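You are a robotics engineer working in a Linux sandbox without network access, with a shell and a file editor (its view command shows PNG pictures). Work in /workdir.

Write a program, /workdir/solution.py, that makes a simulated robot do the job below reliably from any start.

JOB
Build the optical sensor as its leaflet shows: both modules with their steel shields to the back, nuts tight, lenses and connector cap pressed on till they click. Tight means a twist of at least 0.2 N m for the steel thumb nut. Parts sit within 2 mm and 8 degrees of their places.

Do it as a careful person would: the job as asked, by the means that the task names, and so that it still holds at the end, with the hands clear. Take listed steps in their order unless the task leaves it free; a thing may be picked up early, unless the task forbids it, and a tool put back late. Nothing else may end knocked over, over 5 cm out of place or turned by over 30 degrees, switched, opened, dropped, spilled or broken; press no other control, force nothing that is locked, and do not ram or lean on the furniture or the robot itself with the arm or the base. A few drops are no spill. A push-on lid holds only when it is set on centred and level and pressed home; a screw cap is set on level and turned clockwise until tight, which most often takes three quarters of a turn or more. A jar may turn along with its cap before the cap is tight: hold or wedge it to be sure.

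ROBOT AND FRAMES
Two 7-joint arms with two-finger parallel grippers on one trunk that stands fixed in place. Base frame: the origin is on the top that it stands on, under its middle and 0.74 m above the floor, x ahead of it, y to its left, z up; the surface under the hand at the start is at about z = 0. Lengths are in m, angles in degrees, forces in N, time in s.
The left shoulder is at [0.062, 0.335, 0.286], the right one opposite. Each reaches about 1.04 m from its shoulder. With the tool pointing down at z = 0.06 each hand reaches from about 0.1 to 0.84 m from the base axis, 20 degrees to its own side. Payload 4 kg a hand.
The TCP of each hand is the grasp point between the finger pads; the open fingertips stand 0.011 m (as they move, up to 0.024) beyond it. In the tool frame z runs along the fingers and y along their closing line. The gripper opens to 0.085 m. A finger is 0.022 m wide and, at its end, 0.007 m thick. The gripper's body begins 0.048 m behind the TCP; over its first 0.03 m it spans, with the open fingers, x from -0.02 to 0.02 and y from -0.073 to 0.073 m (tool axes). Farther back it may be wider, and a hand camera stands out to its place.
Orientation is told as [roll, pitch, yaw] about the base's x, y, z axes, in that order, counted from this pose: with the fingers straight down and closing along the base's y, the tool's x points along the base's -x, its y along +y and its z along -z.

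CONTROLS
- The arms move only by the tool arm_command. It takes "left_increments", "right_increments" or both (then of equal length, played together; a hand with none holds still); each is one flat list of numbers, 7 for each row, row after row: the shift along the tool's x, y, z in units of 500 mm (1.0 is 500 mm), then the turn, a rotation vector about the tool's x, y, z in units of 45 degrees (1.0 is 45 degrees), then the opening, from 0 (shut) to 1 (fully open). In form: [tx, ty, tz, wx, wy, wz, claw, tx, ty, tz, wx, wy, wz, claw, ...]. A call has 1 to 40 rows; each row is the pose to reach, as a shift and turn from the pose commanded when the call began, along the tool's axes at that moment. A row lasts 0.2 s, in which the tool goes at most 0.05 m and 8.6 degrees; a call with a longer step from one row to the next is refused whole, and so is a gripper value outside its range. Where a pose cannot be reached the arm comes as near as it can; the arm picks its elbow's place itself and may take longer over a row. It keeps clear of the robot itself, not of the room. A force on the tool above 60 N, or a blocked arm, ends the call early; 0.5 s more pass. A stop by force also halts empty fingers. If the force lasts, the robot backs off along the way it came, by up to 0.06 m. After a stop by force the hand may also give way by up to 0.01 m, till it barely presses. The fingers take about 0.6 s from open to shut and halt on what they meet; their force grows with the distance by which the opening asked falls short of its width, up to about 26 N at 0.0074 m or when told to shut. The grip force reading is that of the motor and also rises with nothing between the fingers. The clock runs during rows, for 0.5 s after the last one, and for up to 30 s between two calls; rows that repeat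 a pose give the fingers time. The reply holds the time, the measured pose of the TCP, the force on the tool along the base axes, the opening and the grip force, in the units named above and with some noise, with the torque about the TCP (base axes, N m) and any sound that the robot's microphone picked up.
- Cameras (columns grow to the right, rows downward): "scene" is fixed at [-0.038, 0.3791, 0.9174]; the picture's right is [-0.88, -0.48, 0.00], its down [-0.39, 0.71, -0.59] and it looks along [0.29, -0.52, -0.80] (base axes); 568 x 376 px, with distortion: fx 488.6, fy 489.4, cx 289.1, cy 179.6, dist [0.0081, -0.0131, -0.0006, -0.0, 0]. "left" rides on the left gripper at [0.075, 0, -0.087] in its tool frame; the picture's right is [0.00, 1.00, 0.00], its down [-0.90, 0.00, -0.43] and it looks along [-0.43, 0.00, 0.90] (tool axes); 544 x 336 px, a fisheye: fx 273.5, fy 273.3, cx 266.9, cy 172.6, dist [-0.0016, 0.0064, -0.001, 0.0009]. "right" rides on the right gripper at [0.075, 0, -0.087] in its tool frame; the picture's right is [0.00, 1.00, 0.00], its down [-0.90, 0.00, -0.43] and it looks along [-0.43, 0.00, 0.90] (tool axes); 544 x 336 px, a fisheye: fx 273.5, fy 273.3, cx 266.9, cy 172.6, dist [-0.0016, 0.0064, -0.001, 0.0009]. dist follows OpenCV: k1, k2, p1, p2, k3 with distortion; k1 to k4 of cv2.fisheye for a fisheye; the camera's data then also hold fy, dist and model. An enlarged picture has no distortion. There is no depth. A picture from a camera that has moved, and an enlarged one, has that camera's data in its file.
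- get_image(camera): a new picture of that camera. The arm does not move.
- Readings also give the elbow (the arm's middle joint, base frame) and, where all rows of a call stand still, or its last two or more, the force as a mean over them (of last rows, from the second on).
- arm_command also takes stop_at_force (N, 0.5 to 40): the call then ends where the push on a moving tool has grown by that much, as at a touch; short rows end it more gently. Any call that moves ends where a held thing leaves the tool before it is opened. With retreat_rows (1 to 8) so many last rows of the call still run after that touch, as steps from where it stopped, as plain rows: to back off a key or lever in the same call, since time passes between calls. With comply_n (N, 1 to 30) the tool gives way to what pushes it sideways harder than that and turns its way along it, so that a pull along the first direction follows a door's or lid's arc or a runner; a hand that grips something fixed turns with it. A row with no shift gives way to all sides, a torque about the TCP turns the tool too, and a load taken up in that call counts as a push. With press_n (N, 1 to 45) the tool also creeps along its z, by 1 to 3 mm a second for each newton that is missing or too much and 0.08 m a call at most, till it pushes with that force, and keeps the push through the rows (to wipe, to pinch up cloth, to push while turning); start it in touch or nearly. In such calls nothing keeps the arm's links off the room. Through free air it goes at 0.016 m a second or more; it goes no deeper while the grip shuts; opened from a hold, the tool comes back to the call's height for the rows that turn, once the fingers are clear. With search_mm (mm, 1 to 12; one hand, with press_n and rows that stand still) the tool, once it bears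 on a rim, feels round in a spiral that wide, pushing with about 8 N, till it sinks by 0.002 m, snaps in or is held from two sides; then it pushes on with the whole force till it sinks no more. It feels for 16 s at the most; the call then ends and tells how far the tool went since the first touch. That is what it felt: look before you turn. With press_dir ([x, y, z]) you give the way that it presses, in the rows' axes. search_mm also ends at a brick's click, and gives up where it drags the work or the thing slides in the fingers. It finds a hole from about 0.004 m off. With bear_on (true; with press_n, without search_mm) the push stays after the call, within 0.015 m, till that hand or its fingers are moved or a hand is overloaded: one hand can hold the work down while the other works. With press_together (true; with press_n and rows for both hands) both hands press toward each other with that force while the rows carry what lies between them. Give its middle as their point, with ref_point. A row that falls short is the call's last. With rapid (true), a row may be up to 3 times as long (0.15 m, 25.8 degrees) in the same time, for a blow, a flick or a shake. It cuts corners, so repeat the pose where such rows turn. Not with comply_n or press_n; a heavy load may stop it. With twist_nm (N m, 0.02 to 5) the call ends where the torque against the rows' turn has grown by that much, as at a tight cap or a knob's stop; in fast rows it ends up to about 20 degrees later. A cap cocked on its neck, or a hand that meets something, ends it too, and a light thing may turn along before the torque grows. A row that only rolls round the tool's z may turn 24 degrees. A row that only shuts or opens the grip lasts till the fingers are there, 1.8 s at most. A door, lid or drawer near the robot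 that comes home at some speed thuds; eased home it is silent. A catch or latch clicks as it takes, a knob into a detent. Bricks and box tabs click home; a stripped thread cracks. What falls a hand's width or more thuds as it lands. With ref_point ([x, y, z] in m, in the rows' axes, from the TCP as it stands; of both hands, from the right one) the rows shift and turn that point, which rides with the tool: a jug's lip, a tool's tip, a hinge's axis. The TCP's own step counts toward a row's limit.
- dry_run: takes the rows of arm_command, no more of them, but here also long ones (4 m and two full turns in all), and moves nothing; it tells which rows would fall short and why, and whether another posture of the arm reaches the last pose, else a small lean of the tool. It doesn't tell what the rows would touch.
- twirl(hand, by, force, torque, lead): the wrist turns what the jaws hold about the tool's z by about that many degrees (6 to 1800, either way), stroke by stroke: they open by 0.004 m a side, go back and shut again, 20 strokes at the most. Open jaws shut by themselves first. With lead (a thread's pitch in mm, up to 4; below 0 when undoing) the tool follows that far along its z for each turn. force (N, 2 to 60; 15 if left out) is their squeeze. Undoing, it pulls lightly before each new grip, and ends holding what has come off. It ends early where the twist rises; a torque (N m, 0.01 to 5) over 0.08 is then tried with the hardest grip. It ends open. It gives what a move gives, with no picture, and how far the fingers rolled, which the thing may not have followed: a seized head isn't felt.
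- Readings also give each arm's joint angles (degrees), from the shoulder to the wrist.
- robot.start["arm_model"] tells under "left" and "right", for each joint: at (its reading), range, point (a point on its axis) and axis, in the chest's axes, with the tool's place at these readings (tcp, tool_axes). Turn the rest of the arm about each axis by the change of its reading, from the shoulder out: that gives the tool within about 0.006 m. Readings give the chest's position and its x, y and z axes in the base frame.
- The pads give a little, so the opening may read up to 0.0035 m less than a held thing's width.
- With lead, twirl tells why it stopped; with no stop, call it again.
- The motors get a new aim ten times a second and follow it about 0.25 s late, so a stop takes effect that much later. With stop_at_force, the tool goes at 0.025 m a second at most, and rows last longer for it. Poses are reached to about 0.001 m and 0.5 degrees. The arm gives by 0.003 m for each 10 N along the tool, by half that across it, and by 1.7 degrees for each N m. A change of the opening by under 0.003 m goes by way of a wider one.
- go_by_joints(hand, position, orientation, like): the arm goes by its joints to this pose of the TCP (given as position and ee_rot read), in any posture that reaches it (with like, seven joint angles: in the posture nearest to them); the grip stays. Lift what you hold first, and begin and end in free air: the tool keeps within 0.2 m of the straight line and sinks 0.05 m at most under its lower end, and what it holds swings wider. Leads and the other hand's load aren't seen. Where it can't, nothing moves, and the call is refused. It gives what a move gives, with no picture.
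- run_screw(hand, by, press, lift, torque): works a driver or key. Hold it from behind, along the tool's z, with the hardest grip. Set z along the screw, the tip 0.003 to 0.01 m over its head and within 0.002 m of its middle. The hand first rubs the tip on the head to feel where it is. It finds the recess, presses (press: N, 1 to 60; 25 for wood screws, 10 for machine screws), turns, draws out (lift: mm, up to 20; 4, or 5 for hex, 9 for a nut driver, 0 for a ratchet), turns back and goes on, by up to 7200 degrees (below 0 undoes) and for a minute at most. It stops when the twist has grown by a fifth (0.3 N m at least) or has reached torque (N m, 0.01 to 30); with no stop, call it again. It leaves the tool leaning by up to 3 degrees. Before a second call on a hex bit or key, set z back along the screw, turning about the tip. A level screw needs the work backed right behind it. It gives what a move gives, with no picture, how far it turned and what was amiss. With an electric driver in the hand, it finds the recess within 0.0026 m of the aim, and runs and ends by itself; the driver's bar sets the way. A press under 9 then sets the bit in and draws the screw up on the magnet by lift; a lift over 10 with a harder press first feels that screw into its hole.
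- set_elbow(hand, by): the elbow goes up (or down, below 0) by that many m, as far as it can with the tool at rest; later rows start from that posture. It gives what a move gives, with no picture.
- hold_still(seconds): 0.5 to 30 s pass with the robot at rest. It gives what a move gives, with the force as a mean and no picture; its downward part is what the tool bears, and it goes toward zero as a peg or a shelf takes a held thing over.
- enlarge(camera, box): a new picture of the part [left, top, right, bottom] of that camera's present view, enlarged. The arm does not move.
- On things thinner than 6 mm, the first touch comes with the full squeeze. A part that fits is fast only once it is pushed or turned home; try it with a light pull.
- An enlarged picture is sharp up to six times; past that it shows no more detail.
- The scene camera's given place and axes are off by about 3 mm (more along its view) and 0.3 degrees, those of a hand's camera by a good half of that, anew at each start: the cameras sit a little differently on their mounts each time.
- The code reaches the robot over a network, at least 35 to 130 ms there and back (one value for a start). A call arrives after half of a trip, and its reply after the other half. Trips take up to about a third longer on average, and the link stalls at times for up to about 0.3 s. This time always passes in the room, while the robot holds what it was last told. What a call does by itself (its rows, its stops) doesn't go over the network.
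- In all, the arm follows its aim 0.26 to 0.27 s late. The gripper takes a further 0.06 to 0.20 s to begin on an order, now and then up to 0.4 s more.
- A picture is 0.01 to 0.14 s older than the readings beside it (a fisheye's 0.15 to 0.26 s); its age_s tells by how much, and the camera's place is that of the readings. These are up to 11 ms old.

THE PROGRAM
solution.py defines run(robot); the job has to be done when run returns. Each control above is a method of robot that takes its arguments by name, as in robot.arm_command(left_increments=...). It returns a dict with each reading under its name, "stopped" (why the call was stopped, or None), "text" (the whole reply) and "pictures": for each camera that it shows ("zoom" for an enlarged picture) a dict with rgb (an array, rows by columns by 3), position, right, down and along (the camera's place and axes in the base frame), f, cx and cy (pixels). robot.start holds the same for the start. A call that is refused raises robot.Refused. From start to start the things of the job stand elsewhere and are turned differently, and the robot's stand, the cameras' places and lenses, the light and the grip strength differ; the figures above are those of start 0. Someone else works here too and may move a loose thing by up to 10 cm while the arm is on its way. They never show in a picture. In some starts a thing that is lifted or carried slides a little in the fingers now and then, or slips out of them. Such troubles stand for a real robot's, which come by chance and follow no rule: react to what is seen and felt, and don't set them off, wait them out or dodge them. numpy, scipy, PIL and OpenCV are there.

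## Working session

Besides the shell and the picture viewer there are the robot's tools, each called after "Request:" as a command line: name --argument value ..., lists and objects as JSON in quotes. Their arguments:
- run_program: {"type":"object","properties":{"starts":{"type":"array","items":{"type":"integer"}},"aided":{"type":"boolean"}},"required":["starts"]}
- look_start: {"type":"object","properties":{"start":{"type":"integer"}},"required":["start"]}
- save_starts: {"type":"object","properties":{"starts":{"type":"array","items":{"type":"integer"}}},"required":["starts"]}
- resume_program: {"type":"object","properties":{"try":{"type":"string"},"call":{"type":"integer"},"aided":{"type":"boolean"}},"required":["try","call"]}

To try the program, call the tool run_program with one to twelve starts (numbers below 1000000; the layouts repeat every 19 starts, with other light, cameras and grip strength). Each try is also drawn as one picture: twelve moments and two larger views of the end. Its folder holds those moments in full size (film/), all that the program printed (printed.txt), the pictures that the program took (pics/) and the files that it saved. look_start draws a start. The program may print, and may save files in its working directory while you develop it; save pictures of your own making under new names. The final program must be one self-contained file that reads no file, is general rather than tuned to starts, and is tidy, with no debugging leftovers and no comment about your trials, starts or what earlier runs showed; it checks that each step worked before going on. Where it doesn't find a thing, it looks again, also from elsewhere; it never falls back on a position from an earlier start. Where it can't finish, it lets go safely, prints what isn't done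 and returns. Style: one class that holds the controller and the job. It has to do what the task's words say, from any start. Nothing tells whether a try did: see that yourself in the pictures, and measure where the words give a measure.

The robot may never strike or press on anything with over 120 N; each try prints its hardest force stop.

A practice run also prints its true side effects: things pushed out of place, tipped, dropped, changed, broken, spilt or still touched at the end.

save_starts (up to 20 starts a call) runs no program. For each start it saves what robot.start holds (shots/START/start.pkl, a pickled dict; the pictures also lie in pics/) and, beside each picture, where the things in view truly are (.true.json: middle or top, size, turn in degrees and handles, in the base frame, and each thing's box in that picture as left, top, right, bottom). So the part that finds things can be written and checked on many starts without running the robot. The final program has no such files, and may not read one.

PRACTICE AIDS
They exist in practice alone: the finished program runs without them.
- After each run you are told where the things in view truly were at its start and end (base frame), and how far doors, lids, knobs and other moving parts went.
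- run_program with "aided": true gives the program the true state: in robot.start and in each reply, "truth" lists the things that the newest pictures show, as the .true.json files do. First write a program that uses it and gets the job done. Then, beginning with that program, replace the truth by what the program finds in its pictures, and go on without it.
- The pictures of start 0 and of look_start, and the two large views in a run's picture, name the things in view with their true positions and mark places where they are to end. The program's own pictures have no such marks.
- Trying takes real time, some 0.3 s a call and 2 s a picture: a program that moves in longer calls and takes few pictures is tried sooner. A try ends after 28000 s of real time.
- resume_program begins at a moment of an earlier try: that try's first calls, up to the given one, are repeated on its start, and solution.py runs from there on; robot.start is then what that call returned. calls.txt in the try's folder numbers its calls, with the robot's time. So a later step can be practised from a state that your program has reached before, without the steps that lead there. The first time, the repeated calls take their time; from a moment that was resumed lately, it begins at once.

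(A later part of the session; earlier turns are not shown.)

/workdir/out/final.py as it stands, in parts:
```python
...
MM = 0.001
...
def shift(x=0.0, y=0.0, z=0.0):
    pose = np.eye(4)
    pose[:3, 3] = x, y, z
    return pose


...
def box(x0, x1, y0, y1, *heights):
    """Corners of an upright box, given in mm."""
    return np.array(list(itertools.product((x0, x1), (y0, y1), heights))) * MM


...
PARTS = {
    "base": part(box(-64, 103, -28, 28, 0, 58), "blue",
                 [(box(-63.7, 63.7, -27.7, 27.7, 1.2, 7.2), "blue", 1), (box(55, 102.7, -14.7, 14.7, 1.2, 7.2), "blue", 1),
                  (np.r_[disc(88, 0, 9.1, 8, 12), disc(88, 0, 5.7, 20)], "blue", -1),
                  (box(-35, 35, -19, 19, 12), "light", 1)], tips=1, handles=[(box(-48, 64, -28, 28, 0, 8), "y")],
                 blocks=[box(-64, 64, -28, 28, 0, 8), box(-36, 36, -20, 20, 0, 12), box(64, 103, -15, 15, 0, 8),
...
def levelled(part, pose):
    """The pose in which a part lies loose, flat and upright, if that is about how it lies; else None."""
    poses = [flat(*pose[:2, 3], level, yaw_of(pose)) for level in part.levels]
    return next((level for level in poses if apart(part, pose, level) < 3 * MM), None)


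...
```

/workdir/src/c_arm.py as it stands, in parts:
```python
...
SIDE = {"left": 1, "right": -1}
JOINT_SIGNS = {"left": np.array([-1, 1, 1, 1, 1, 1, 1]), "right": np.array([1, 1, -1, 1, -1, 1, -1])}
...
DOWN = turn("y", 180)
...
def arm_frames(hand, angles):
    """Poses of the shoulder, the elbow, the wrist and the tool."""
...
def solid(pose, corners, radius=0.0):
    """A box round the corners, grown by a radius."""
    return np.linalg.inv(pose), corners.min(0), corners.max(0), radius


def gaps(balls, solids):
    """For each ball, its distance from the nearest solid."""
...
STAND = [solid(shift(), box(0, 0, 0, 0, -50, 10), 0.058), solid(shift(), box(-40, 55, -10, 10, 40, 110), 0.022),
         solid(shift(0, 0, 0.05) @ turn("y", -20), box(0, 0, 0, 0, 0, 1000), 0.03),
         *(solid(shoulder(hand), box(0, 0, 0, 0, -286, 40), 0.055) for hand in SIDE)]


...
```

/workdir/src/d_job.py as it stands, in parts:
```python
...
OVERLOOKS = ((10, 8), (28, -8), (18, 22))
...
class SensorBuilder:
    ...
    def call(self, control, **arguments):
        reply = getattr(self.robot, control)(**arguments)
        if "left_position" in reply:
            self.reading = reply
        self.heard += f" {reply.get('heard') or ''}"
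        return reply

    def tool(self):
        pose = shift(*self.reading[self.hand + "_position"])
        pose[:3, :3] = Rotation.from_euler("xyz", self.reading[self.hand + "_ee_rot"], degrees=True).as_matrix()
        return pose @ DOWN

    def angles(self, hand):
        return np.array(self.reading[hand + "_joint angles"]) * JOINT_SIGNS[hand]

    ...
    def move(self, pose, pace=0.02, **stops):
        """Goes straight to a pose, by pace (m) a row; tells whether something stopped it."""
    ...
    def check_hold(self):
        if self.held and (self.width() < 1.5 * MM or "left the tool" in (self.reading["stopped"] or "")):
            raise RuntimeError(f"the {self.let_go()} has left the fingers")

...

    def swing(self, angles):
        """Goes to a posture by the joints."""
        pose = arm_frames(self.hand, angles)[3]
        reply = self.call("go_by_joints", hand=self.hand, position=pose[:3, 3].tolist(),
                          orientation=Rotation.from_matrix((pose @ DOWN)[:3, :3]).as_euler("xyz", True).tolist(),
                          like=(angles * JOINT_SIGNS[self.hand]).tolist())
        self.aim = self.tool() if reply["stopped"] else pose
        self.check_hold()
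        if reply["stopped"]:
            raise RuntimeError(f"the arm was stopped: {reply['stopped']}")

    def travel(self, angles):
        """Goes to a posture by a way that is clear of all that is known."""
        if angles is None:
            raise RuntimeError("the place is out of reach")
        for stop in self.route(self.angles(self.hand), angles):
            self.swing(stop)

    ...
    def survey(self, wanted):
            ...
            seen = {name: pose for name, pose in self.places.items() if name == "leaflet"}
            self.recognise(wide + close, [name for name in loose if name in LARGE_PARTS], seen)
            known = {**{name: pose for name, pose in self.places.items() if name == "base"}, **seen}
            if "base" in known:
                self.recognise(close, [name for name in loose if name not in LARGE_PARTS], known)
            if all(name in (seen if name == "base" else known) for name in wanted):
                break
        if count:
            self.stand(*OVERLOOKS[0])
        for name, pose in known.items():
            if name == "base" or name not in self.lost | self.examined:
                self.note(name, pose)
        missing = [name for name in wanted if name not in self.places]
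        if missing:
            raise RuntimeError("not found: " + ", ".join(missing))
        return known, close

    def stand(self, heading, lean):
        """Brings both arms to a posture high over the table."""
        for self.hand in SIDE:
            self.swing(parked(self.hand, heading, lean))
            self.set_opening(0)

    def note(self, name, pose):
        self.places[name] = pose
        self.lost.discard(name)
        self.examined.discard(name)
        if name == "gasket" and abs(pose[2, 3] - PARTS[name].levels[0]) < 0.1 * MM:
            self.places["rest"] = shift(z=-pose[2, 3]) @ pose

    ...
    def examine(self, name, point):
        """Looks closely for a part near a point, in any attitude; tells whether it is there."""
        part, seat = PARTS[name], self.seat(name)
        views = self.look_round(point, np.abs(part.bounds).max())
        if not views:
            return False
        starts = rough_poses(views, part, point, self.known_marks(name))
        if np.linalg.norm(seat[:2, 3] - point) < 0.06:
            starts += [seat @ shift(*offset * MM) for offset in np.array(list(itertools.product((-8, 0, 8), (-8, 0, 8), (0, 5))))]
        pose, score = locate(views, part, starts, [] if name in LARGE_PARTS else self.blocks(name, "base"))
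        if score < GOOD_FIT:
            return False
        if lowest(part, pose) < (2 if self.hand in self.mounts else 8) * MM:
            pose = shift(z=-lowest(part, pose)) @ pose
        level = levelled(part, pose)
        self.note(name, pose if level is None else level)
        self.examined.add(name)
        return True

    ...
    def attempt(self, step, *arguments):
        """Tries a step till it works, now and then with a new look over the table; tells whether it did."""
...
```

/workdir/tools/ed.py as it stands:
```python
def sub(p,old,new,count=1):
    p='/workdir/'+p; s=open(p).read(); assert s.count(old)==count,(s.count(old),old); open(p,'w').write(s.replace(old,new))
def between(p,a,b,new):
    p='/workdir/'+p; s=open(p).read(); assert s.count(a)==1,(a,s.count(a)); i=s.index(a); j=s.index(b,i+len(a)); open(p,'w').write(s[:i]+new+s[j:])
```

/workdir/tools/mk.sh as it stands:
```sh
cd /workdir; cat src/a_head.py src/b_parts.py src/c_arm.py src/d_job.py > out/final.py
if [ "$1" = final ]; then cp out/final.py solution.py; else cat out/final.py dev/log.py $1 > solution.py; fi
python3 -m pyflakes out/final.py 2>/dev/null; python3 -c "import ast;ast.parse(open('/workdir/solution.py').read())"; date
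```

```bash
cd /workdir && python3 - <<'E'
import sys; sys.path.insert(0,'tools')
from ed import *
between('src/d_job.py','    def swing(self, angles):','    def travel(','''    def swing(self, angles):
        """Goes to a posture by the joints or, where that is refused, in short straight moves along the same way."""
        start, pose = self.angles(self.hand), arm_frames(self.hand, angles)[3]
        try:
            stopped = self.call("go_by_joints", hand=self.hand, position=pose[:3, 3].tolist(),
                                orientation=Rotation.from_matrix((pose @ DOWN)[:3, :3]).as_euler("xyz", True).tolist(),
                                like=(angles * JOINT_SIGNS[self.hand]).tolist())["stopped"]
        except self.robot.Refused:
            stops = np.linspace(start, angles, 2 + int(np.abs(angles - start).max() / 15))[1:]
            stopped = any(self.move(arm_frames(self.hand, stop)[3]) for stop in stops)
        short = stopped or np.linalg.norm(between(self.tool(), pose)[:3]) > 5 * MM
        self.aim = self.tool() if short else pose
        self.check_hold()
        if short:
            raise RuntimeError(f"the arm didn't get there: {self.reading['stopped']}")

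''')
sub('src/d_job.py','''        for self.hand in SIDE:
            self.swing(''','''        for self.hand in SIDE:
            self.aim = self.tool()
            self.swing(''')
sub('src/d_job.py','''        level = levelled(part, pose)
        self.note(name, pose if level is None else level)
''','''        level = levelled(part, pose)
        on_base = gaps(np.array([[*pose[:3, 3], MM]]), [solid(self.places["base"], PARTS["base"].bounds)])[0] < 0
        self.note(name, pose if level is None or on_base else level)
''')
sub('src/d_job.py','levels[0]) < 0.1 * MM','levels[0]) < 0.01 * MM')
sub('src/d_job.py','''        self.stand(*OVERLOOKS[0])
        if self.attempt(self.survey, ["leaflet", *PARTS]):''','''        if self.attempt(self.stand, *OVERLOOKS[0]) and self.attempt(self.survey, ["leaflet", *PARTS]):''')
sub('src/c_arm.py','''box(0, 0, 0, 0, 0, 1000), 0.03),
''','''box(0, 0, 0, 0, 0, 1000), 0.03),
         solid(shift(), box(-100, -100, 0, 0, 280, 1000), 0.06),
''')
E
grep -n "examine(\|self.find(" src/d_job.py; cat dev/fake.py; time python3 dev/fake.py 2>&1 | tail -25
```

```text
388:    def examine(self, name, point):
411:        if self.examine(name, last):
421:                if self.examine(name, point):
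596:            self.find(name)
726:            self.find(name)
exec(open('/workdir/dev/lib.py').read())
WALL={0:-.75,1:-.7,10:-.6,14:-.6,15:-.45,17:-.65,2:-.74,5:-.75,6:-.45,9:-.55,16:-.45}
class Fake:
    class Refused(Exception): pass
    def __init__(s,k):
        s.start=pickle.load(open(f'/workdir/shots/{k}/start.pkl','rb')); s.r=dict(s.start); s.t=0; s.n=0
    def put(s,h,a):
        T=arm_frames(h,a)[3]; s.r={**s.r,h+'_position':T[:3,3],h+'_joint angles':a*JOINT_SIGNS[h],h+'_ee_rot':Rotation.from_matrix((T@DOWN)[:3,:3]).as_euler('xyz',True),'stopped':None,'heard':'snap'}; return s.r
    def go_by_joints(s,hand,like,**k):
        s.t+=0.7+np.abs(np.subtract(like,s.r[hand+'_joint angles'])).max()/20; s.n+=1; return s.put(hand,np.array(like)*JOINT_SIGNS[hand])
    def arm_command(s,**k):
        h='left' if 'left_increments' in k else 'right'; rows=np.reshape(k[h+'_increments'],(-1,7)); r=rows[-1]; s.t+=0.6+0.2*len(rows)
        a0=np.array(s.r[h+'_joint angles'])*JOINT_SIGNS[h]
        a=arm_angles(h,arm_frames(h,a0)[3]@twist(np.r_[r[:3]*.5,np.radians(r[3:6]*45)]))
        if a is None: print('   unreachable row',a0); a=a0
        s.put(h,a); s.r[h+'_gripper_width']=max(r[6]*0.085,s.w); return s.r
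    def hold_still(s,seconds): s.t+=seconds; return s.r
    def twirl(s,**k): s.t+=180; s.w=0; return {**s.r,'stopped':'twist','fingers rolled':2200}
class B(SensorBuilder):
    def survey(s,wanted):
        if s.places: return
        T=things(s.k); 
        for n in PARTS: s.note(n,tposes(T,n)[n=='second nut'])
        P=tposes(T,'leaflet')[0]; s.places['leaflet']=P@FACE
        w=WALL.get(s.k,min(-0.45,min(p[1,3] for p in s.places.values())-0.15))
        s.room+=[solid(P,box(-2000,2000,190,500,0,2000)),solid(shift(y=w),box(-2000,2000,-500,0,0,2000),0.02)]
    def spot(s,n,m=0): s.lost.discard(n); return 0
    def look_at(s,*a): pass
    def measure_grip(s): return True
    def measure_seat(s,n): return s.seat(n)
    def inspect(s,n): return True
    def take(s,n,hold,w):
        s.robot.w=w; tilt=lean_of(s.aim); s.log.append(s.hand[0].upper()+(f'~{tilt:.0f}' if tilt>1 else '')); super().take(n,hold,w)
    def release(s): super().release(); s.robot.w=0
    def ferry(s,n,way): s.log.append(f'[{n}'); super().ferry(n,way); s.log.append(f'{way[3][0,3]:.2f},{way[3][1,3]:.2f} t{tilt_of(way[3]):.0f}]')
    def route(s,a,b):
        r=super().route(a,b); s.via+=len(r)-1; return r
fit_mount=lambda v,m,p:(shift(),p,1)
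if __name__=='__main__':
  for k in map(int,sys.argv[1:]) if sys.argv[1:] else range(19):
    r=Fake(k); r.w=0; b=B(r); b.k=k; b.log=[]; b.via=0; t0=time.time(); _p=print
    print=lambda *a:None if 'is built' in str(a) else _p('  ',*a)
    b.build(); print=_p; print(k,'cpu %.0f sim %.0f swings %d via %d'%(time.time()-t0,r.t,r.n,b.via),' '.join(b.log),flush=True)
Still running in the background as job /tmp/bash_jobs.1000/079958f78f19 (pid 6600).
```

```bash
cat /tmp/bash_jobs.1000/079958f78f19/stdout | tail -25; cd /workdir; sh tools/mk.sh
```

```text
if __name__=='__main__':
  for k in map(int,sys.argv[1:]) if sys.argv[1:] else range(19):
    r=Fake(k); r.w=0; b=B(r); b.k=k; b.log=[]; b.via=0; t0=time.time(); _p=print
    print=lambda *a:None if 'is built' in str(a) else _p('  ',*a)
    b.build(); print=_p; print(k,'cpu %.0f sim %.0f swings %d via %d'%(time.time()-t0,r.t,r.n,b.via),' '.join(b.log),flush=True)
0 cpu 8 sim 777 swings 38 via 2 R R R [yellow module R~15 0.14,0.06 t0] R R R R L L R L
1 cpu 67 sim 839 swings 38 via 0 [base R 0.21,-0.08 t0] R R [red module R~15 0.18,0.24 t0] R R R R R L L L [cap L~15 0.24,-0.30 t0] L
2 cpu 107 sim 841 swings 43 via 5 R R R [yellow module R~15 0.14,0.22 t0] R R R R R [red lens L~15 0.30,-0.24 t0] R [yellow lens L 0.28,-0.20 t0] R R
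3 cpu 82 sim 850 swings 41 via 1 R R [red module R~15 0.30,0.30 t0] R R R L R [second nut R~15 0.26,-0.30 t0] L L [yellow lens L~15 0.30,-0.30 t0] L L
4 cpu 4 sim 751 swings 37 via 1 R R R R R L R L R L L
5 cpu 47 sim 821 swings 39 via 2 [base R 0.26,-0.00 t0] R R R R R [hood R~45 0.20,-0.30 t0] L L R R R R
6 cpu 10 sim 811 swings 41 via 3 L L L L [baffle R~15 0.14,0.18 t0] R R L R L L L
7 cpu 86 sim 944 swings 47 via 3 R [board R~15 0.20,0.30 t0] R R [yellow module R 0.42,0.28 t0] R [baffle R 0.24,0.30 t0] R [hood R~15 0.28,-0.30 t0] L [first nut L~15 0.20,-0.30 t0] L [second nut L~30 0.20,-0.30 t0] L L L L
8 cpu 25 sim 789 swings 37 via 1 R R R R R L L R R [yellow lens L~15 0.22,-0.30 t0] L L
9 cpu 15 sim 750 swings 34 via 1 L L L [yellow module R~15 0.36,0.30 t0] L L L L L L L L
10 cpu 43 sim 791 swings 39 via 3 R [board L~15 0.26,0.30 t0] R R [yellow module R~15 0.22,0.30 t0] R [baffle R~30 0.14,0.02 t0] R R R R R R R
11 cpu 18 sim 773 swings 35 via 1 R R R R R R R R R [yellow lens L~15 0.22,-0.30 t0] L L
12 cpu 5 sim 753 swings 41 via 5 R L L L R R R L L R L
13 cpu 9 sim 791 swings 40 via 2 R R L L R [hood L~15 0.14,-0.18 t0] L L L L R L
14 cpu 57 sim 867 swings 50 via 7 [gasket R 0.20,0.24 t0] R L R [yellow module L~30 0.20,0.30 t0] R R [hood L~30 0.28,-0.30 t0] L L R R R R
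15 cpu 55 sim 816 swings 42 via 2 L [board L~30 0.28,0.30 t0] R L R R [hood R~15 0.16,-0.02 t0] R L L L L L
16 cpu 28 sim 744 swings 33 via 2 L L L L L L L L [red lens L~15 0.14,0.02 t0] L L L
   Setback: the arm has no clear way
17 cpu 92 sim 866 swings 49 via 7 [base L 0.19,0.02 t0] L [board R~15 0.20,0.26 t0] R R R R L L L L [yellow lens [yellow lens R~45 0.14,-0.22 t0] L L
18 cpu 80 sim 881 swings 45 via 3 R [board R~15 0.18,0.24 t0] R R [yellow module R~15 0.14,0.08 t0] R L L [first nut L~15 0.32,-0.30 t0] L L L R [cap R~15 0.24,-0.30 t0] L
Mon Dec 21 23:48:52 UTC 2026
```

Request:
run_program --starts '[38,39,40,41,42,43,44,45,46,47,48,49]'

```text
start 38: the program ran to its end; ended at 1193 s after 494 calls; force stops 0; side effects: none; picture: runs/026_start38/film.png
truly, at the start (base frame, m): sensor base middle [0.372, -0.174, 0.028], turned -137.0 degrees; orange gasket middle [0.307, 0.025, 0.013], turned -100.0 degrees; circuit board middle [0.334, 0.237, 0.006], turned -51.0 degrees; light baffle middle [0.377, 0.128, 0.009], turned 164.0 degrees; sensor hood middle [0.459, -0.464, 0.015], turned -134.0 degrees; red emitter module middle [0.216, -0.102, 0.005], turned 159.0 degrees; yellow receiver module middle [0.103, 0.059, 0.005], turned 103.0 degrees; red lens barrel middle [0.232, -0.299, 0.009], turned -30.0 degrees; steel thumb nut middle [0.299, -0.425, 0.008], turned 6.0 degrees; yellow lens barrel middle [0.446, -0.294, 0.009], turned 39.0 degrees; steel thumb nut middle [0.153, -0.138, 0.008], turned 122.0 degrees; connector cap middle [0.18, -0.255, 0.009], turned 157.0 degrees; gasket rest middle [0.307, 0.025, 0.005], turned -100.0 degrees; sensor leaflet middle [0.633, -0.108, 0.133], turned -90.0 degrees
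truly, at the end (base frame, m): sensor base middle [0.372, -0.174, 0.028], turned -137.0 degrees; orange gasket middle [0.386, -0.16, 0.01], turned -138.0 degrees; circuit board middle [0.386, -0.161, 0.018], turned -137.0 degrees; light baffle middle [0.386, -0.161, 0.029], turned -137.0 degrees; sensor hood middle [0.387, -0.16, 0.028], turned -138.0 degrees; red emitter module middle [0.4, -0.148, 0.025], turned -137.0 degrees; yellow receiver module middle [0.372, -0.174, 0.025], turned -137.0 degrees; red lens barrel middle [0.401, -0.147, 0.048], turned -42.0 degrees; steel thumb nut middle [0.348, -0.196, 0.05], turned -19.0 degrees; yellow lens barrel middle [0.373, -0.173, 0.048], turned 64.0 degrees; steel thumb nut middle [0.424, -0.125, 0.05], turned 120.0 degrees; connector cap middle [0.321, -0.22, 0.021], turned -156.0 degrees
Setback: the gasket has left the fingers
Setback: the board has left the fingers
The sensor is built.

start 39: the program ran to its end; ended at 1131 s after 453 calls; force stops 0; side effects: none; picture: runs/026_start39/film.png
truly, at the start (base frame, m): sensor base middle [0.163, -0.03, 0.028], turned 156.0 degrees; orange gasket middle [0.278, 0.145, 0.013], turned -80.0 degrees; circuit board middle [0.102, 0.163, 0.006], turned -133.0 degrees; light baffle middle [0.39, 0.026, 0.009], turned 67.0 degrees; sensor hood middle [0.325, -0.204, 0.015], turned 157.0 degrees; red emitter module middle [0.144, 0.264, 0.005], turned -50.0 degrees; yellow receiver module middle [0.151, 0.09, 0.005], turned -82.0 degrees; red lens barrel middle [0.123, -0.138, 0.009], turned -87.0 degrees; steel thumb nut middle [0.317, -0.076, 0.008], turned 72.0 degrees; yellow lens barrel middle [0.204, -0.287, 0.009], turned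 -99.0 degrees; steel thumb nut middle [0.203, -0.227, 0.008], turned -48.0 degrees; connector cap middle [0.248, -0.435, 0.009], turned 122.0 degrees; sensor leaflet middle [0.533, -0.083, 0.133], turned -90.0 degrees; gasket rest middle [0.278, 0.145, 0.005], turned -80.0 degrees
truly, at the end (base frame, m): sensor base middle [0.2, -0.059, 0.028], turned 118.0 degrees; orange gasket middle [0.209, -0.077, 0.01], turned -62.0 degrees; circuit board middle [0.209, -0.077, 0.018], turned 118.0 degrees; light baffle middle [0.208, -0.077, 0.029], turned 118.0 degrees; sensor hood middle [0.208, -0.077, 0.028], turned 117.0 degrees; red emitter module middle [0.217, -0.094, 0.025], turned 118.0 degrees; yellow receiver module middle [0.2, -0.061, 0.025], turned 118.0 degrees; red lens barrel middle [0.217, -0.094, 0.048], turned -58.0 degrees; steel thumb nut middle [0.233, -0.123, 0.05], turned 40.0 degrees; yellow lens barrel middle [0.199, -0.06, 0.048], turned -130.0 degrees; steel thumb nut middle [0.185, -0.031, 0.05], turned -91.0 degrees; connector cap middle [0.168, 0.001, 0.021], turned 144.0 degrees
Setback: the yellow lens isn't where it was
The sensor is built.

start 40: the program ran to its end; ended at 1399 s after 554 calls; force stops 0; side effects: none; picture: runs/026_start40/film.png
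truly, at the start (base frame, m): sensor base middle [0.378, -0.415, 0.028], turned -45.0 degrees; orange gasket middle [0.46, 0.095, 0.013], turned -117.0 degrees; circuit board middle [0.169, 0.014, 0.006], turned 93.0 degrees; light baffle middle [0.379, -0.064, 0.009], turned 54.0 degrees; sensor hood middle [0.456, -0.2, 0.015], turned 111.0 degrees; red emitter module middle [0.353, -0.147, 0.005], turned -162.0 degrees; yellow receiver module middle [0.115, 0.233, 0.005], turned 162.0 degrees; red lens barrel middle [0.164, -0.283, 0.009], turned 69.0 degrees; steel thumb nut middle [0.242, -0.544, 0.008], turned -68.0 degrees; yellow lens barrel middle [0.184, -0.234, 0.009], turned 145.0 degrees; steel thumb nut middle [0.309, -0.218, 0.008], turned 15.0 degrees; connector cap middle [0.459, -0.07, 0.009], turned 149.0 degrees; sensor leaflet middle [0.635, -0.104, 0.133], turned -90.0 degrees; gasket rest middle [0.46, 0.095, 0.005], turned -117.0 degrees
truly, at the end (base frame, m): sensor base middle [0.377, -0.416, 0.028], turned -46.0 degrees; orange gasket middle [0.364, -0.401, 0.01], turned 134.0 degrees; circuit board middle [0.363, -0.402, 0.018], turned -46.0 degrees; light baffle middle [0.363, -0.402, 0.029], turned -45.0 degrees; sensor hood middle [0.363, -0.402, 0.028], turned -46.0 degrees; red emitter module middle [0.349, -0.388, 0.025], turned -45.0 degrees; red lens barrel middle [0.35, -0.388, 0.048], turned 55.0 degrees; steel thumb nut middle [0.4, -0.439, 0.05], turned -55.0 degrees; yellow lens barrel middle [0.376, -0.415, 0.048], turned 138.0 degrees; steel thumb nut middle [0.327, -0.364, 0.05], turned -67.0 degrees; connector cap middle [0.425, -0.465, 0.021], turned 132.0 degrees
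Setback: the red module isn't where it was
Setback: the baffle has left the fingers
Setback: the yellow lens has left the fingers
The sensor is built.

start 41: the program ran to its end; ended at 1376 s after 528 calls; force stops 0; side effects: none; picture: runs/026_start41/film.png
truly, at the start (base frame, m): sensor base middle [0.41, -0.082, 0.028], turned -79.0 degrees; orange gasket middle [0.307, 0.185, 0.013], turned -75.0 degrees; circuit board middle [0.171, 0.236, 0.006], turned -83.0 degrees; light baffle middle [0.306, 0.088, 0.009], turned 120.0 degrees; sensor hood middle [0.265, -0.274, 0.015], turned 31.0 degrees; red emitter module middle [0.315, 0.351, 0.005], turned 51.0 degrees; yellow receiver module middle [0.116, 0.08, 0.005], turned -179.0 degrees; red lens barrel middle [0.3, 0.015, 0.009], turned 169.0 degrees; steel thumb nut middle [0.354, -0.479, 0.008], turned 10.0 degrees; yellow lens barrel middle [0.296, -0.402, 0.009], turned -82.0 degrees; steel thumb nut middle [0.252, -0.375, 0.008], turned -4.0 degrees; connector cap middle [0.245, -0.027, 0.009], turned 63.0 degrees; sensor leaflet middle [0.587, 0.027, 0.133], turned -90.0 degrees; gasket rest middle [0.307, 0.185, 0.005], turned -75.0 degrees
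truly, at the end (base frame, m): sensor base middle [0.41, -0.082, 0.028], turned -79.0 degrees; orange gasket middle [0.406, -0.063, 0.01], turned -79.0 degrees; light baffle middle [0.405, -0.063, 0.029], turned 101.0 degrees; sensor hood middle [0.406, -0.063, 0.028], turned -79.0 degrees; red emitter module middle [0.402, -0.044, 0.025], turned -79.0 degrees; red lens barrel middle [0.403, -0.044, 0.048], turned -178.0 degrees; steel thumb nut middle [0.416, -0.114, 0.05], turned 12.0 degrees; yellow lens barrel middle [0.41, -0.081, 0.048], turned -72.0 degrees; steel thumb nut middle [0.396, -0.012, 0.05], turned -53.0 degrees; connector cap middle [0.422, -0.149, 0.021], turned 66.0 degrees
Setback: the hood has left the fingers
Setback: the first nut has left the fingers
The sensor is built.

start 42: the program ran to its end; ended at 994 s after 398 calls; force stops 0; side effects: none; picture: runs/026_start42/film.png
truly, at the start (base frame, m): sensor base middle [0.429, -0.176, 0.028], turned 119.0 degrees; orange gasket middle [0.396, 0.026, 0.013], turned -90.0 degrees; circuit board middle [0.481, 0.097, 0.006], turned -109.0 degrees; light baffle middle [0.307, 0.132, 0.009], turned 58.0 degrees; sensor hood middle [0.112, -0.152, 0.015], turned 41.0 degrees; red emitter module middle [0.223, -0.102, 0.005], turned 122.0 degrees; yellow receiver module middle [0.117, 0.105, 0.005], turned 83.0 degrees; red lens barrel middle [0.506, -0.419, 0.009], turned -173.0 degrees; steel thumb nut middle [0.405, -0.466, 0.008], turned -112.0 degrees; yellow lens barrel middle [0.24, -0.3, 0.009], turned 83.0 degrees; steel thumb nut middle [0.27, -0.243, 0.008], turned -96.0 degrees; connector cap middle [0.269, -0.147, 0.009], turned -122.0 degrees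; sensor leaflet middle [0.632, -0.149, 0.133], turned -90.0 degrees; gasket rest middle [0.396, 0.026, 0.005], turned -90.0 degrees
truly, at the end (base frame, m): sensor base middle [0.429, -0.177, 0.028], turned 118.0 degrees; orange gasket middle [0.438, -0.195, 0.01], turned -62.0 degrees; circuit board middle [0.438, -0.194, 0.018], turned 118.0 degrees; light baffle middle [0.439, -0.194, 0.029], turned -62.0 degrees; sensor hood middle [0.439, -0.195, 0.028], turned 118.0 degrees; red emitter module middle [0.447, -0.211, 0.025], turned 118.0 degrees; yellow receiver module middle [0.429, -0.177, 0.025], turned 118.0 degrees; red lens barrel middle [0.448, -0.212, 0.048], turned -125.0 degrees; steel thumb nut middle [0.414, -0.149, 0.05], turned -117.0 degrees; yellow lens barrel middle [0.43, -0.178, 0.048], turned 107.0 degrees; steel thumb nut middle [0.462, -0.241, 0.05], turned -102.0 degrees; connector cap middle [0.397, -0.117, 0.021], turned -118.0 degrees
Setback: the yellow module isn't where it was
The sensor is built.

start 43: the program ran to its end; ended at 1287 s after 401 calls; force stops 0; side effects: none; picture: runs/026_start43/film.png
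truly, at the start (base frame, m): sensor base middle [0.419, -0.191, 0.028], turned 177.0 degrees; orange gasket middle [0.398, 0.018, 0.013], turned -55.0 degrees; circuit board middle [0.514, 0.147, 0.006], turned -144.0 degrees; light baffle middle [0.375, -0.105, 0.009], turned 46.0 degrees; sensor hood middle [0.198, -0.355, 0.015], turned 74.0 degrees; red emitter module middle [0.153, 0.087, 0.005], turned 38.0 degrees; yellow receiver module middle [0.239, 0.14, 0.005], turned 148.0 degrees; red lens barrel middle [0.315, -0.274, 0.009], turned -106.0 degrees; steel thumb nut middle [0.495, -0.11, 0.008], turned -152.0 degrees; yellow lens barrel middle [0.431, -0.296, 0.009], turned -151.0 degrees; steel thumb nut middle [0.388, -0.542, 0.008], turned -2.0 degrees; connector cap middle [0.375, -0.274, 0.009], turned 155.0 degrees; sensor leaflet middle [0.63, -0.157, 0.133], turned -88.0 degrees; gasket rest middle [0.398, 0.018, 0.005], turned -55.0 degrees
truly, at the end (base frame, m): sensor base middle [0.418, -0.19, 0.028], turned 177.0 degrees; orange gasket middle [0.438, -0.192, 0.01], turned -3.0 degrees; circuit board middle [0.438, -0.191, 0.018], turned 176.0 degrees; light baffle middle [0.437, -0.191, 0.029], turned -3.0 degrees; sensor hood middle [0.437, -0.191, 0.028], turned 177.0 degrees; red emitter module middle [0.456, -0.192, 0.025], turned 176.0 degrees; yellow receiver module middle [0.419, -0.189, 0.025], turned 176.0 degrees; red lens barrel middle [0.456, -0.192, 0.048], turned -103.0 degrees; steel thumb nut middle [0.49, -0.194, 0.05], turned -129.0 degrees; yellow lens barrel middle [0.418, -0.19, 0.048], turned -141.0 degrees; steel thumb nut middle [0.386, -0.188, 0.05], turned -20.0 degrees; connector cap middle [0.35, -0.186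, 0.021], turned 169.0 degrees
The sensor is built.

start 44: the program ran to its end; ended at 1353 s after 548 calls; force stops 0; side effects: none; picture: runs/026_start44/film.png
truly, at the start (base frame, m): sensor base middle [0.311, 0.166, 0.028], turned -77.0 degrees; orange gasket middle [0.465, 0.37, 0.013], turned -80.0 degrees; circuit board middle [0.367, 0.421, 0.006], turned 108.0 degrees; light baffle middle [0.121, 0.243, 0.009], turned 178.0 degrees; sensor hood middle [0.442, 0.024, 0.015], turned 121.0 degrees; red emitter module middle [0.334, 0.289, 0.005], turned 70.0 degrees; yellow receiver module middle [0.397, 0.121, 0.005], turned 115.0 degrees; red lens barrel middle [0.135, -0.115, 0.009], turned 128.0 degrees; steel thumb nut middle [0.299, -0.141, 0.008], turned -133.0 degrees; yellow lens barrel middle [0.227, -0.068, 0.009], turned 139.0 degrees; steel thumb nut middle [0.191, 0.223, 0.008], turned -59.0 degrees; connector cap middle [0.391, 0.223, 0.009], turned 83.0 degrees; gasket rest middle [0.465, 0.37, 0.005], turned -80.0 degrees; sensor leaflet middle [0.632, 0.151, 0.133], turned -90.0 degrees
truly, at the end (base frame, m): sensor base middle [0.31, 0.168, 0.028], turned -78.0 degrees; orange gasket middle [0.306, 0.187, 0.01], turned -78.0 degrees; circuit board middle [0.306, 0.187, 0.018], turned -78.0 degrees; light baffle middle [0.306, 0.187, 0.029], turned -78.0 degrees; sensor hood middle [0.307, 0.187, 0.028], turned -78.0 degrees; red emitter module middle [0.302, 0.205, 0.025], turned -78.0 degrees; yellow receiver module middle [0.31, 0.168, 0.025], turned -78.0 degrees; red lens barrel middle [0.303, 0.205, 0.048], turned -175.0 degrees; steel thumb nut middle [0.295, 0.238, 0.05], turned -150.0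 degrees; yellow lens barrel middle [0.311, 0.168, 0.048], turned 142.0 degrees; steel thumb nut middle [0.317, 0.136, 0.05], turned -99.0 degrees; connector cap middle [0.325, 0.101, 0.021], turned 115.0 degrees
Setback: the baffle has left the fingers
Setback: the cap isn't where it was
The sensor is built.

start 45: the program ran to its end; ended at 1233 s after 487 calls; force stops 0; side effects: none; picture: runs/026_start45/film.png
truly, at the start (base frame, m): sensor base middle [0.234, 0.059, 0.028], turned -32.0 degrees; orange gasket middle [0.319, 0.214, 0.013], turned -88.0 degrees; circuit board middle [0.164, 0.309, 0.006], turned -154.0 degrees; light baffle middle [0.277, 0.345, 0.009], turned 112.0 degrees; sensor hood middle [0.295, -0.366, 0.015], turned 28.0 degrees; red emitter module middle [0.19, 0.183, 0.005], turned -168.0 degrees; yellow receiver module middle [0.427, 0.25, 0.005], turned 170.0 degrees; red lens barrel middle [0.278, -0.213, 0.009], turned 15.0 degrees; steel thumb nut middle [0.181, -0.323, 0.008], turned -173.0 degrees; yellow lens barrel middle [0.249, -0.105, 0.009], turned -9.0 degrees; steel thumb nut middle [0.205, -0.454, 0.008], turned 121.0 degrees; connector cap middle [0.386, -0.276, 0.009], turned 164.0 degrees; sensor leaflet middle [0.524, -0.002, 0.133], turned -91.0 degrees; gasket rest middle [0.319, 0.214, 0.005], turned -88.0 degrees
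truly, at the end (base frame, m): sensor base middle [0.234, 0.062, 0.028], turned -34.0 degrees; orange gasket middle [0.217, 0.073, 0.01], turned -34.0 degrees; circuit board middle [0.218, 0.073, 0.018], turned -34.0 degrees; light baffle middle [0.218, 0.073, 0.029], turned 146.0 degrees; sensor hood middle [0.217, 0.073, 0.028], turned -33.0 degrees; red emitter module middle [0.201, 0.083, 0.025], turned -34.0 degrees; yellow receiver module middle [0.234, 0.062, 0.025], turned -33.0 degrees; red lens barrel middle [0.201, 0.084, 0.048], turned 83.0 degrees; steel thumb nut middle [0.261, 0.044, 0.05], turned 104.0 degrees; yellow lens barrel middle [0.233, 0.063, 0.048], turned -17.0 degrees; steel thumb nut middle [0.174, 0.101, 0.05], turned 60.0 degrees; connector cap middle [0.291, 0.024, 0.021], turned 115.0 degrees
Setback: the fingers met something on the way to the hood
The sensor is built.

start 46: the program ran to its end; ended at 968 s after 397 calls; force stops 0; side effects: none; picture: runs/026_start46/film.png
truly, at the start (base frame, m): sensor base middle [0.415, -0.208, 0.028], turned -23.0 degrees; orange gasket middle [0.401, 0.016, 0.013], turned -73.0 degrees; circuit board middle [0.304, -0.076, 0.006], turned 73.0 degrees; light baffle middle [0.203, -0.091, 0.009], turned -66.0 degrees; sensor hood middle [0.236, -0.307, 0.015], turned 26.0 degrees; red emitter module middle [0.436, -0.096, 0.005], turned -54.0 degrees; yellow receiver module middle [0.149, 0.093, 0.005], turned -28.0 degrees; red lens barrel middle [0.444, -0.521, 0.009], turned -126.0 degrees; steel thumb nut middle [0.247, -0.159, 0.008], turned -102.0 degrees; yellow lens barrel middle [0.216, -0.428, 0.009], turned 30.0 degrees; steel thumb nut middle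 [0.318, -0.494, 0.008], turned -142.0 degrees; connector cap middle [0.121, -0.102, 0.009], turned 161.0 degrees; sensor leaflet middle [0.626, -0.171, 0.133], turned -91.0 degrees; gasket rest middle [0.401, 0.016, 0.005], turned -73.0 degrees
truly, at the end (base frame, m): sensor base middle [0.415, -0.208, 0.028], turned -23.0 degrees; orange gasket middle [0.398, -0.2, 0.01], turned -23.0 degrees; circuit board middle [0.397, -0.2, 0.018], turned -23.0 degrees; light baffle middle [0.398, -0.2, 0.029], turned -23.0 degrees; sensor hood middle [0.397, -0.201, 0.028], turned -23.0 degrees; red emitter module middle [0.38, -0.193, 0.025], turned -24.0 degrees; yellow receiver module middle [0.415, -0.208, 0.025], turned -23.0 degrees; red lens barrel middle [0.38, -0.193, 0.048], turned -104.0 degrees; steel thumb nut middle [0.35, -0.18, 0.05], turned -93.0 degrees; yellow lens barrel middle [0.415, -0.208, 0.048], turned 38.0 degrees; steel thumb nut middle [0.445, -0.221, 0.05], turned -112.0 degrees; connector cap middle [0.478, -0.235, 0.021], turned -132.0 degrees
The sensor is built.

start 47: the program ran to its end; ended at 990 s after 413 calls; force stops 0; side effects: none; picture: runs/026_start47/film.png
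truly, at the start (base frame, m): sensor base middle [0.251, -0.194, 0.028], turned -94.0 degrees; orange gasket middle [0.299, 0.202, 0.013], turned -82.0 degrees; circuit board middle [0.413, 0.175, 0.006], turned 70.0 degrees; light baffle middle [0.324, -0.155, 0.009], turned 133.0 degrees; sensor hood middle [0.468, -0.035, 0.015], turned -95.0 degrees; red emitter module middle [0.227, -0.043, 0.005], turned 120.0 degrees; yellow receiver module middle [0.193, 0.309, 0.005], turned 108.0 degrees; red lens barrel middle [0.354, -0.099, 0.009], turned 148.0 degrees; steel thumb nut middle [0.471, 0.077, 0.008], turned -160.0 degrees; yellow lens barrel middle [0.427, -0.272, 0.009], turned -149.0 degrees; steel thumb nut middle [0.358, 0.026, 0.008], turned 136.0 degrees; connector cap middle [0.391, -0.145, 0.009], turned -175.0 degrees; sensor leaflet middle [0.632, 0.051, 0.133], turned -90.0 degrees; gasket rest middle [0.299, 0.202, 0.005], turned -82.0 degrees
truly, at the end (base frame, m): sensor base middle [0.252, -0.194, 0.028], turned -95.0 degrees; orange gasket middle [0.254, -0.175, 0.01], turned -95.0 degrees; circuit board middle [0.254, -0.175, 0.018], turned -95.0 degrees; light baffle middle [0.254, -0.174, 0.029], turned 85.0 degrees; sensor hood middle [0.254, -0.174, 0.028], turned -95.0 degrees; red emitter module middle [0.255, -0.155, 0.025], turned -95.0 degrees; yellow receiver module middle [0.252, -0.193, 0.025], turned -95.0 degrees; red lens barrel middle [0.255, -0.155, 0.048], turned 137.0 degrees; steel thumb nut middle [0.249, -0.226, 0.05], turned 119.0 degrees; yellow lens barrel middle [0.252, -0.193, 0.048], turned -122.0 degrees; steel thumb nut middle [0.259, -0.123, 0.05], turned 48.0 degrees; connector cap middle [0.246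, -0.262, 0.021], turned 156.0 degrees
The sensor is built.

start 48: the program ran to its end; ended at 1006 s after 414 calls; force stops 0; side effects: none; picture: runs/026_start48/film.png
truly, at the start (base frame, m): sensor base middle [0.351, 0.061, 0.028], turned -146.0 degrees; orange gasket middle [0.404, 0.218, 0.013], turned -100.0 degrees; circuit board middle [0.26, 0.472, 0.006], turned 136.0 degrees; light baffle middle [0.097, 0.024, 0.009], turned -175.0 degrees; sensor hood middle [0.39, -0.233, 0.015], turned -93.0 degrees; red emitter module middle [0.19, 0.139, 0.005], turned 126.0 degrees; yellow receiver module middle [0.216, 0.396, 0.005], turned -41.0 degrees; red lens barrel middle [0.207, 0.033, 0.009], turned -171.0 degrees; steel thumb nut middle [0.376, -0.113, 0.008], turned -90.0 degrees; yellow lens barrel middle [0.402, -0.342, 0.009], turned -65.0 degrees; steel thumb nut middle [0.112, -0.063, 0.008], turned -140.0 degrees; connector cap middle [0.286, -0.076, 0.009], turned 140.0 degrees; gasket rest middle [0.404, 0.218, 0.005], turned -100.0 degrees; sensor leaflet middle [0.567, 0.059, 0.133], turned -93.0 degrees
truly, at the end (base frame, m): sensor base middle [0.351, 0.061, 0.028], turned -145.0 degrees; orange gasket middle [0.367, 0.072, 0.01], turned -145.0 degrees; circuit board middle [0.367, 0.073, 0.018], turned -145.0 degrees; sensor hood middle [0.367, 0.073, 0.028], turned -146.0 degrees; red emitter module middle [0.382, 0.083, 0.025], turned -145.0 degrees; yellow receiver module middle [0.351, 0.062, 0.025], turned -145.0 degrees; red lens barrel middle [0.383, 0.083, 0.048], turned 175.0 degrees; steel thumb nut middle [0.324, 0.043, 0.05], turned -92.0 degrees; yellow lens barrel middle [0.352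, 0.062, 0.048], turned 43.0 degrees; steel thumb nut middle [0.41, 0.102, 0.05], turned -136.0 degrees; connector cap middle [0.295, 0.022, 0.021], turned 155.0 degrees
The sensor is built.

start 49: the program ran to its end; ended at 946 s after 393 calls; force stops 0; side effects: none; picture: runs/026_start49/film.png
truly, at the start (base frame, m): sensor base middle [0.433, -0.163, 0.028], turned -2.0 degrees; orange gasket middle [0.419, 0.057, 0.013], turned -90.0 degrees; circuit board middle [0.376, -0.064, 0.006], turned 62.0 degrees; light baffle middle [0.426, 0.213, 0.009], turned -57.0 degrees; sensor hood middle [0.304, -0.496, 0.015], turned 18.0 degrees; red emitter module middle [0.343, -0.258, 0.005], turned -122.0 degrees; yellow receiver module middle [0.274, 0.196, 0.005], turned 148.0 degrees; red lens barrel middle [0.412, -0.314, 0.009], turned 165.0 degrees; steel thumb nut middle [0.386, -0.408, 0.008], turned -122.0 degrees; yellow lens barrel middle [0.243, -0.374, 0.009], turned 166.0 degrees; steel thumb nut middle [0.351, 0.019, 0.008], turned -7.0 degrees; connector cap middle [0.309, -0.317, 0.009], turned 52.0 degrees; gasket rest middle [0.419, 0.057, 0.005], turned -90.0 degrees; sensor leaflet middle [0.632, -0.149, 0.133], turned -90.0 degrees
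truly, at the end (base frame, m): sensor base middle [0.434, -0.161, 0.028], turned -4.0 degrees; orange gasket middle [0.415, -0.159, 0.01], turned 176.0 degrees; circuit board middle [0.414, -0.159, 0.018], turned -4.0 degrees; light baffle middle [0.414, -0.16, 0.029], turned -4.0 degrees; sensor hood middle [0.414, -0.159, 0.028], turned -4.0 degrees; red emitter module middle [0.395, -0.158, 0.025], turned -4.0 degrees; yellow receiver module middle [0.433, -0.161, 0.025], turned -4.0 degrees; red lens barrel middle [0.395, -0.158, 0.048], turned -176.0 degrees; steel thumb nut middle [0.466, -0.163, 0.05], turned -81.0 degrees; yellow lens barrel middle [0.433, -0.16, 0.048], turned -174.0 degrees; steel thumb nut middle [0.362, -0.156, 0.05], turned -40.0 degrees; connector cap middle [0.502, -0.166, 0.021], turned 47.0 degrees
The sensor is built.
```

```bash
cd /workdir && python3 tools/ex.py 026; cat tools/an.py; ls runs/026_start39; cat runs/026_start39/printed.txt; grep -h "twi" runs/026_start*/log.txt | grep -v "^$" | cut -c1-220 | awk '/twist/' | head -30
```

```text
== 026_start38
gasket: S R0 !#69 the gasket has left the fingers! E(v31 0.97 t1 z7 d1) reseat R0
board: R0 !#108 the board has left the fingers! E(v37 0.11 t125 z-6 d135) S E(v59 0.88 t0 z-0 d147) R0
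end:  | cpu 140.
== 026_start39
yellow lens: L0 !#364 the yellow lens isn't where it was")! E(v93 1.00 t1 z0 d179) L0
end:  | cpu 156.
== 026_start40
red module: R0 !#111 the red module isn't where it was")! E(v40 0.96 t0 z0 d195) R0
baffle: R0 !#211 the baffle has left the fingers! E(v58 0.28 t71 z8 d259) S E(v80 0.97 t0 z-0 d288) R0
yellow lens: L0 P(0/0) R0 !#454 the yellow lens has left the fingers! E(v118 0.30 t3 z-2 d203) S E(v140 0.99 t1 z0 d202) R0
end:  | cpu 258.
== 026_start41
hood: L0 !#223 the hood has left the fingers! E(v65 0.92 t1 z-0 d254) L0
first nut: R0 !#275 the first nut has left the fingers! E(v75 0.28 t20 z37 d13) S E(v97 0.99 t1 z-0 d394) R15 P(0/15) E(v101 0.96 t1 z0 d321) L0
end:  | cpu 273.
== 026_start42
yellow module: R0 !#138 the yellow module isn't where it was")! E(v46 1.00 t3 z-1 d382) R0
end:  | cpu 48.7
== 026_start43
end:  | cpu 89.5
== 026_start44
baffle: R15 P(0/15) !#221 the baffle has left the fingers! E(v87 0.97 t5 z0 d182) R15 P(0/15) E(v91 0.98 t0 z0 d169) R0
cap: L0 !#473 the cap isn't where it was")! E(v138 0.47 t78 z-3 d219) S E(v160 0.97 t2 z-1 d226) L0
end:  | cpu 204.
== 026_start45
hood: R15 !#242 the fingers met something on the way to the hood! E(v64 0.95 t2 z-1 d393) L0
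end:  | cpu 139.
== 026_start46
end:  | cpu 57.5
== 026_start47
end:  | cpu 91.9
== 026_start48
end:  | cpu 95.7
== 026_start49
end:  | cpu 49.4
import sys,glob,re
import numpy as np
def arr(s): return [np.array([float(x) for x in m.split()]) for m in re.findall(r'\[([-\d\. ]+)\]',s)]
skip=sys.argv[2].split(',') if len(sys.argv)>2 else []
for d in sorted(glob.glob(f'/workdir/runs/{sys.argv[1]}*'),key=lambda d:(d.split('_')[0],int(d.split('start')[1].split('_')[0]))):
    print('==',d.split('/')[-1]); 
    for l in open(d+'/log.txt'):
        l=l.rstrip(); w=l.split(); k=w[2] if len(w)>2 else ""; show=False
        if k=='.':
            show='left the tool' in l or 'blocked' in l or 'thud' in l or 'crack' in l or 'pop' in l
            l=re.sub(r'F \[.*?\] ','',l).replace('; the commanded pose is now the measured one','')
        sc=re.search(r's=([\d.]+)',l); sc=float(sc.group(1)) if sc else 1
        if k in('SETBACK','REFUSED','NOTE'): show=True; l=l.replace('RuntimeError','')
        if k=='spot': show=sc<0.66 
        if k=='inspect': show=sc<0.6 or float(re.search(r'/([\d.]+)',l).group(1))<0.7
        if k=='grip': a=arr(l); show=sc<0.7 or abs(a[0][0])>1.3 or abs(a[0][2])>1.8 or abs(a[1]).max()>2.5
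        if k=='lowered': a=arr(l)[0]; show=a[2]<(-7.5 if 'nut' in l else -1.7)
        if k=='surveyed': show='[(' in l
        if show and k not in skip: print(re.sub(r' +',' ',l)[:170])
calls.txt
cases.pkl
film
film.png
log.txt
pics
printed.txt
solution.py
state364.pkl
views.pkl
Setback: the yellow lens isn't where it was
The sensor is built.
  801 #354    . twi l {'by': 900, 'torque': 0.3} [ 424.7 -124.1   72.1] F [0.0, -0.5, -0.6] w35.8 g0  the twist at the wrist rose to the torque asked for 446.0
 1060 #402    . twi l {'by': 900, 'torque': 0.3} [ 347.9 -195.4   72.5] F [-0.5, -0.2, 0.1] w36.8 g0  the twist at the wrist rose to the torque asked for 398.0
  609 #272    . twi r {'by': 900, 'torque': 0.3} [ 234.  -123.5   70.5] F [0.3, 0.2, 0.3] w36.0 g0  the twist at the wrist rose to the torque asked for 571.0
  878 #324    . twi l {'by': 900, 'torque': 0.3} [185.7 -30.5  72.3] F [0.1, -0.2, 0.0] w37.8 g0  the twist at the wrist rose to the torque asked for 423.0
  753 #334    . twi r {'by': 900, 'torque': 0.3} [ 326.7 -363.9   71.1] F [0.2, 0.2, 0.9] w36.6 g0  the twist at the wrist rose to the torque asked for 371.0
  969 #363    . twi r {'by': 900, 'torque': 0.3} [ 399.6 -438.8   72.3] F [0.0, 1.2, 0.1] w37.0 g0  the twist at the wrist rose to the torque asked for 373.0
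  936 #375    . twi l {'by': 900, 'torque': 0.3} [396.1 -12.4  71.7] F [0.5, -0.2, 0.1] w36.1 g0  the twist at the wrist rose to the torque asked for 420.0
 1207 #423    . twi l {'by': 900, 'torque': 0.3} [ 416.4 -113.4   71.3] F [-0.2, -0.2, 0.3] w36.1 g0  the twist at the wrist rose to the torque asked for 471.0
  644 #279    . twi l {'by': 900, 'torque': 0.3} [ 462.3 -239.6   69.5] F [0.4, 0.2, 0.1] w37.4 g0  the twist at the wrist rose to the torque asked for 419.0
  876 #310    . twi r {'by': 900, 'torque': 0.3} [ 413.8 -148.5   70.7] F [-0.1, -0.4, 0.6] w38.0 g0  the twist at the wrist rose to the torque asked for 382.0
  801 #282    . twi l {'by': 900, 'torque': 0.25} [ 490.3 -194.5   70.5] F [0.2, 0.8, 0.3] w38.0 g0  the twist at the wrist rose to the torque asked for 271.0
 1180 #316    . twi r {'by': 900, 'torque': 0.22} [ 386.  -188.1   71.7] F [-0.3, 1.0, -0.4] w38.5 g0  the twist at the wrist rose to the torque asked for 11.0
  855 #373    . twi l {'by': 900, 'torque': 0.3} [295.7 237.5  70.5] F [-0.2, -0.3, -0.2] w36.0 g0  the twist at the wrist rose to the torque asked for 373.0
 1079 #405    . twi r {'by': 900, 'torque': 0.3} [317.4 135.4  72.8] F [0.6, 0.1, -0.3] w38.1 g0  the twist at the wrist rose to the torque asked for 564.0
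  831 #353    . twi l {'by': 900, 'torque': 0.3} [173.9 100.7  71.2] F [-0.1, -0.1, -0.1] w37.1 g0  the twist at the wrist rose to the torque asked for 351.0
 1112 #402    . twi l {'by': 900, 'torque': 0.3} [260.3  43.9  73.3] F [-1.3, -0.2, 0.5] w38.0 g0  the twist at the wrist rose to the torque asked for 541.0
  571 #257    . twi l {'by': 900, 'torque': 0.3} [ 349.6 -179.1   71.9] F [0.8, 0.0, -1.1] w36.0 g0  the twist at the wrist rose to the torque asked for 470.0
  797 #288    . twi r {'by': 900, 'torque': 0.3} [ 445.1 -220.7   70.4] F [-0.6, 0.2, -0.4] w36.1 g0  the twist at the wrist rose to the torque asked for 419.0
  663 #298    . twi l {'by': 900, 'torque': 0.3} [ 257.7 -123.5   71.7] F [-1.6, 0.2, -0.1] w36.1 g0  the twist at the wrist rose to the torque asked for 373.0
  878 #327    . twi l {'by': 900, 'torque': 0.3} [ 249.1 -225.6   71.8] F [-0.5, -0.4, 0.2] w36.8 g0  the twist at the wrist rose to the torque asked for 434.0
  675 #299    . twi r {'by': 900, 'torque': 0.3} [409.1 102.1  69.6] F [0.5, -0.2, -0.3] w36.6 g0  the twist at the wrist rose to the torque asked for 372.0
  892 #328    . twi r {'by': 900, 'torque': 0.3} [323.8  42.4  72.6] F [-0.1, -0.2, 0.1] w36.8 g0  the twist at the wrist rose to the torque asked for 370.0
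  516 #236    . twi r {'by': 900, 'torque': 0.3} [ 361.1 -156.8   71.6] F [-0.3, 0.0, -0.4] w36.0 g0  the twist at the wrist rose to the torque asked for 389.0
  736 #265    . twi r {'by': 900, 'torque': 0.3} [ 466.1 -163.6   73.6] F [0.2, -0.7, -0.3] w37.9 g0  the twist at the wrist rose to the torque asked for 398.0
```

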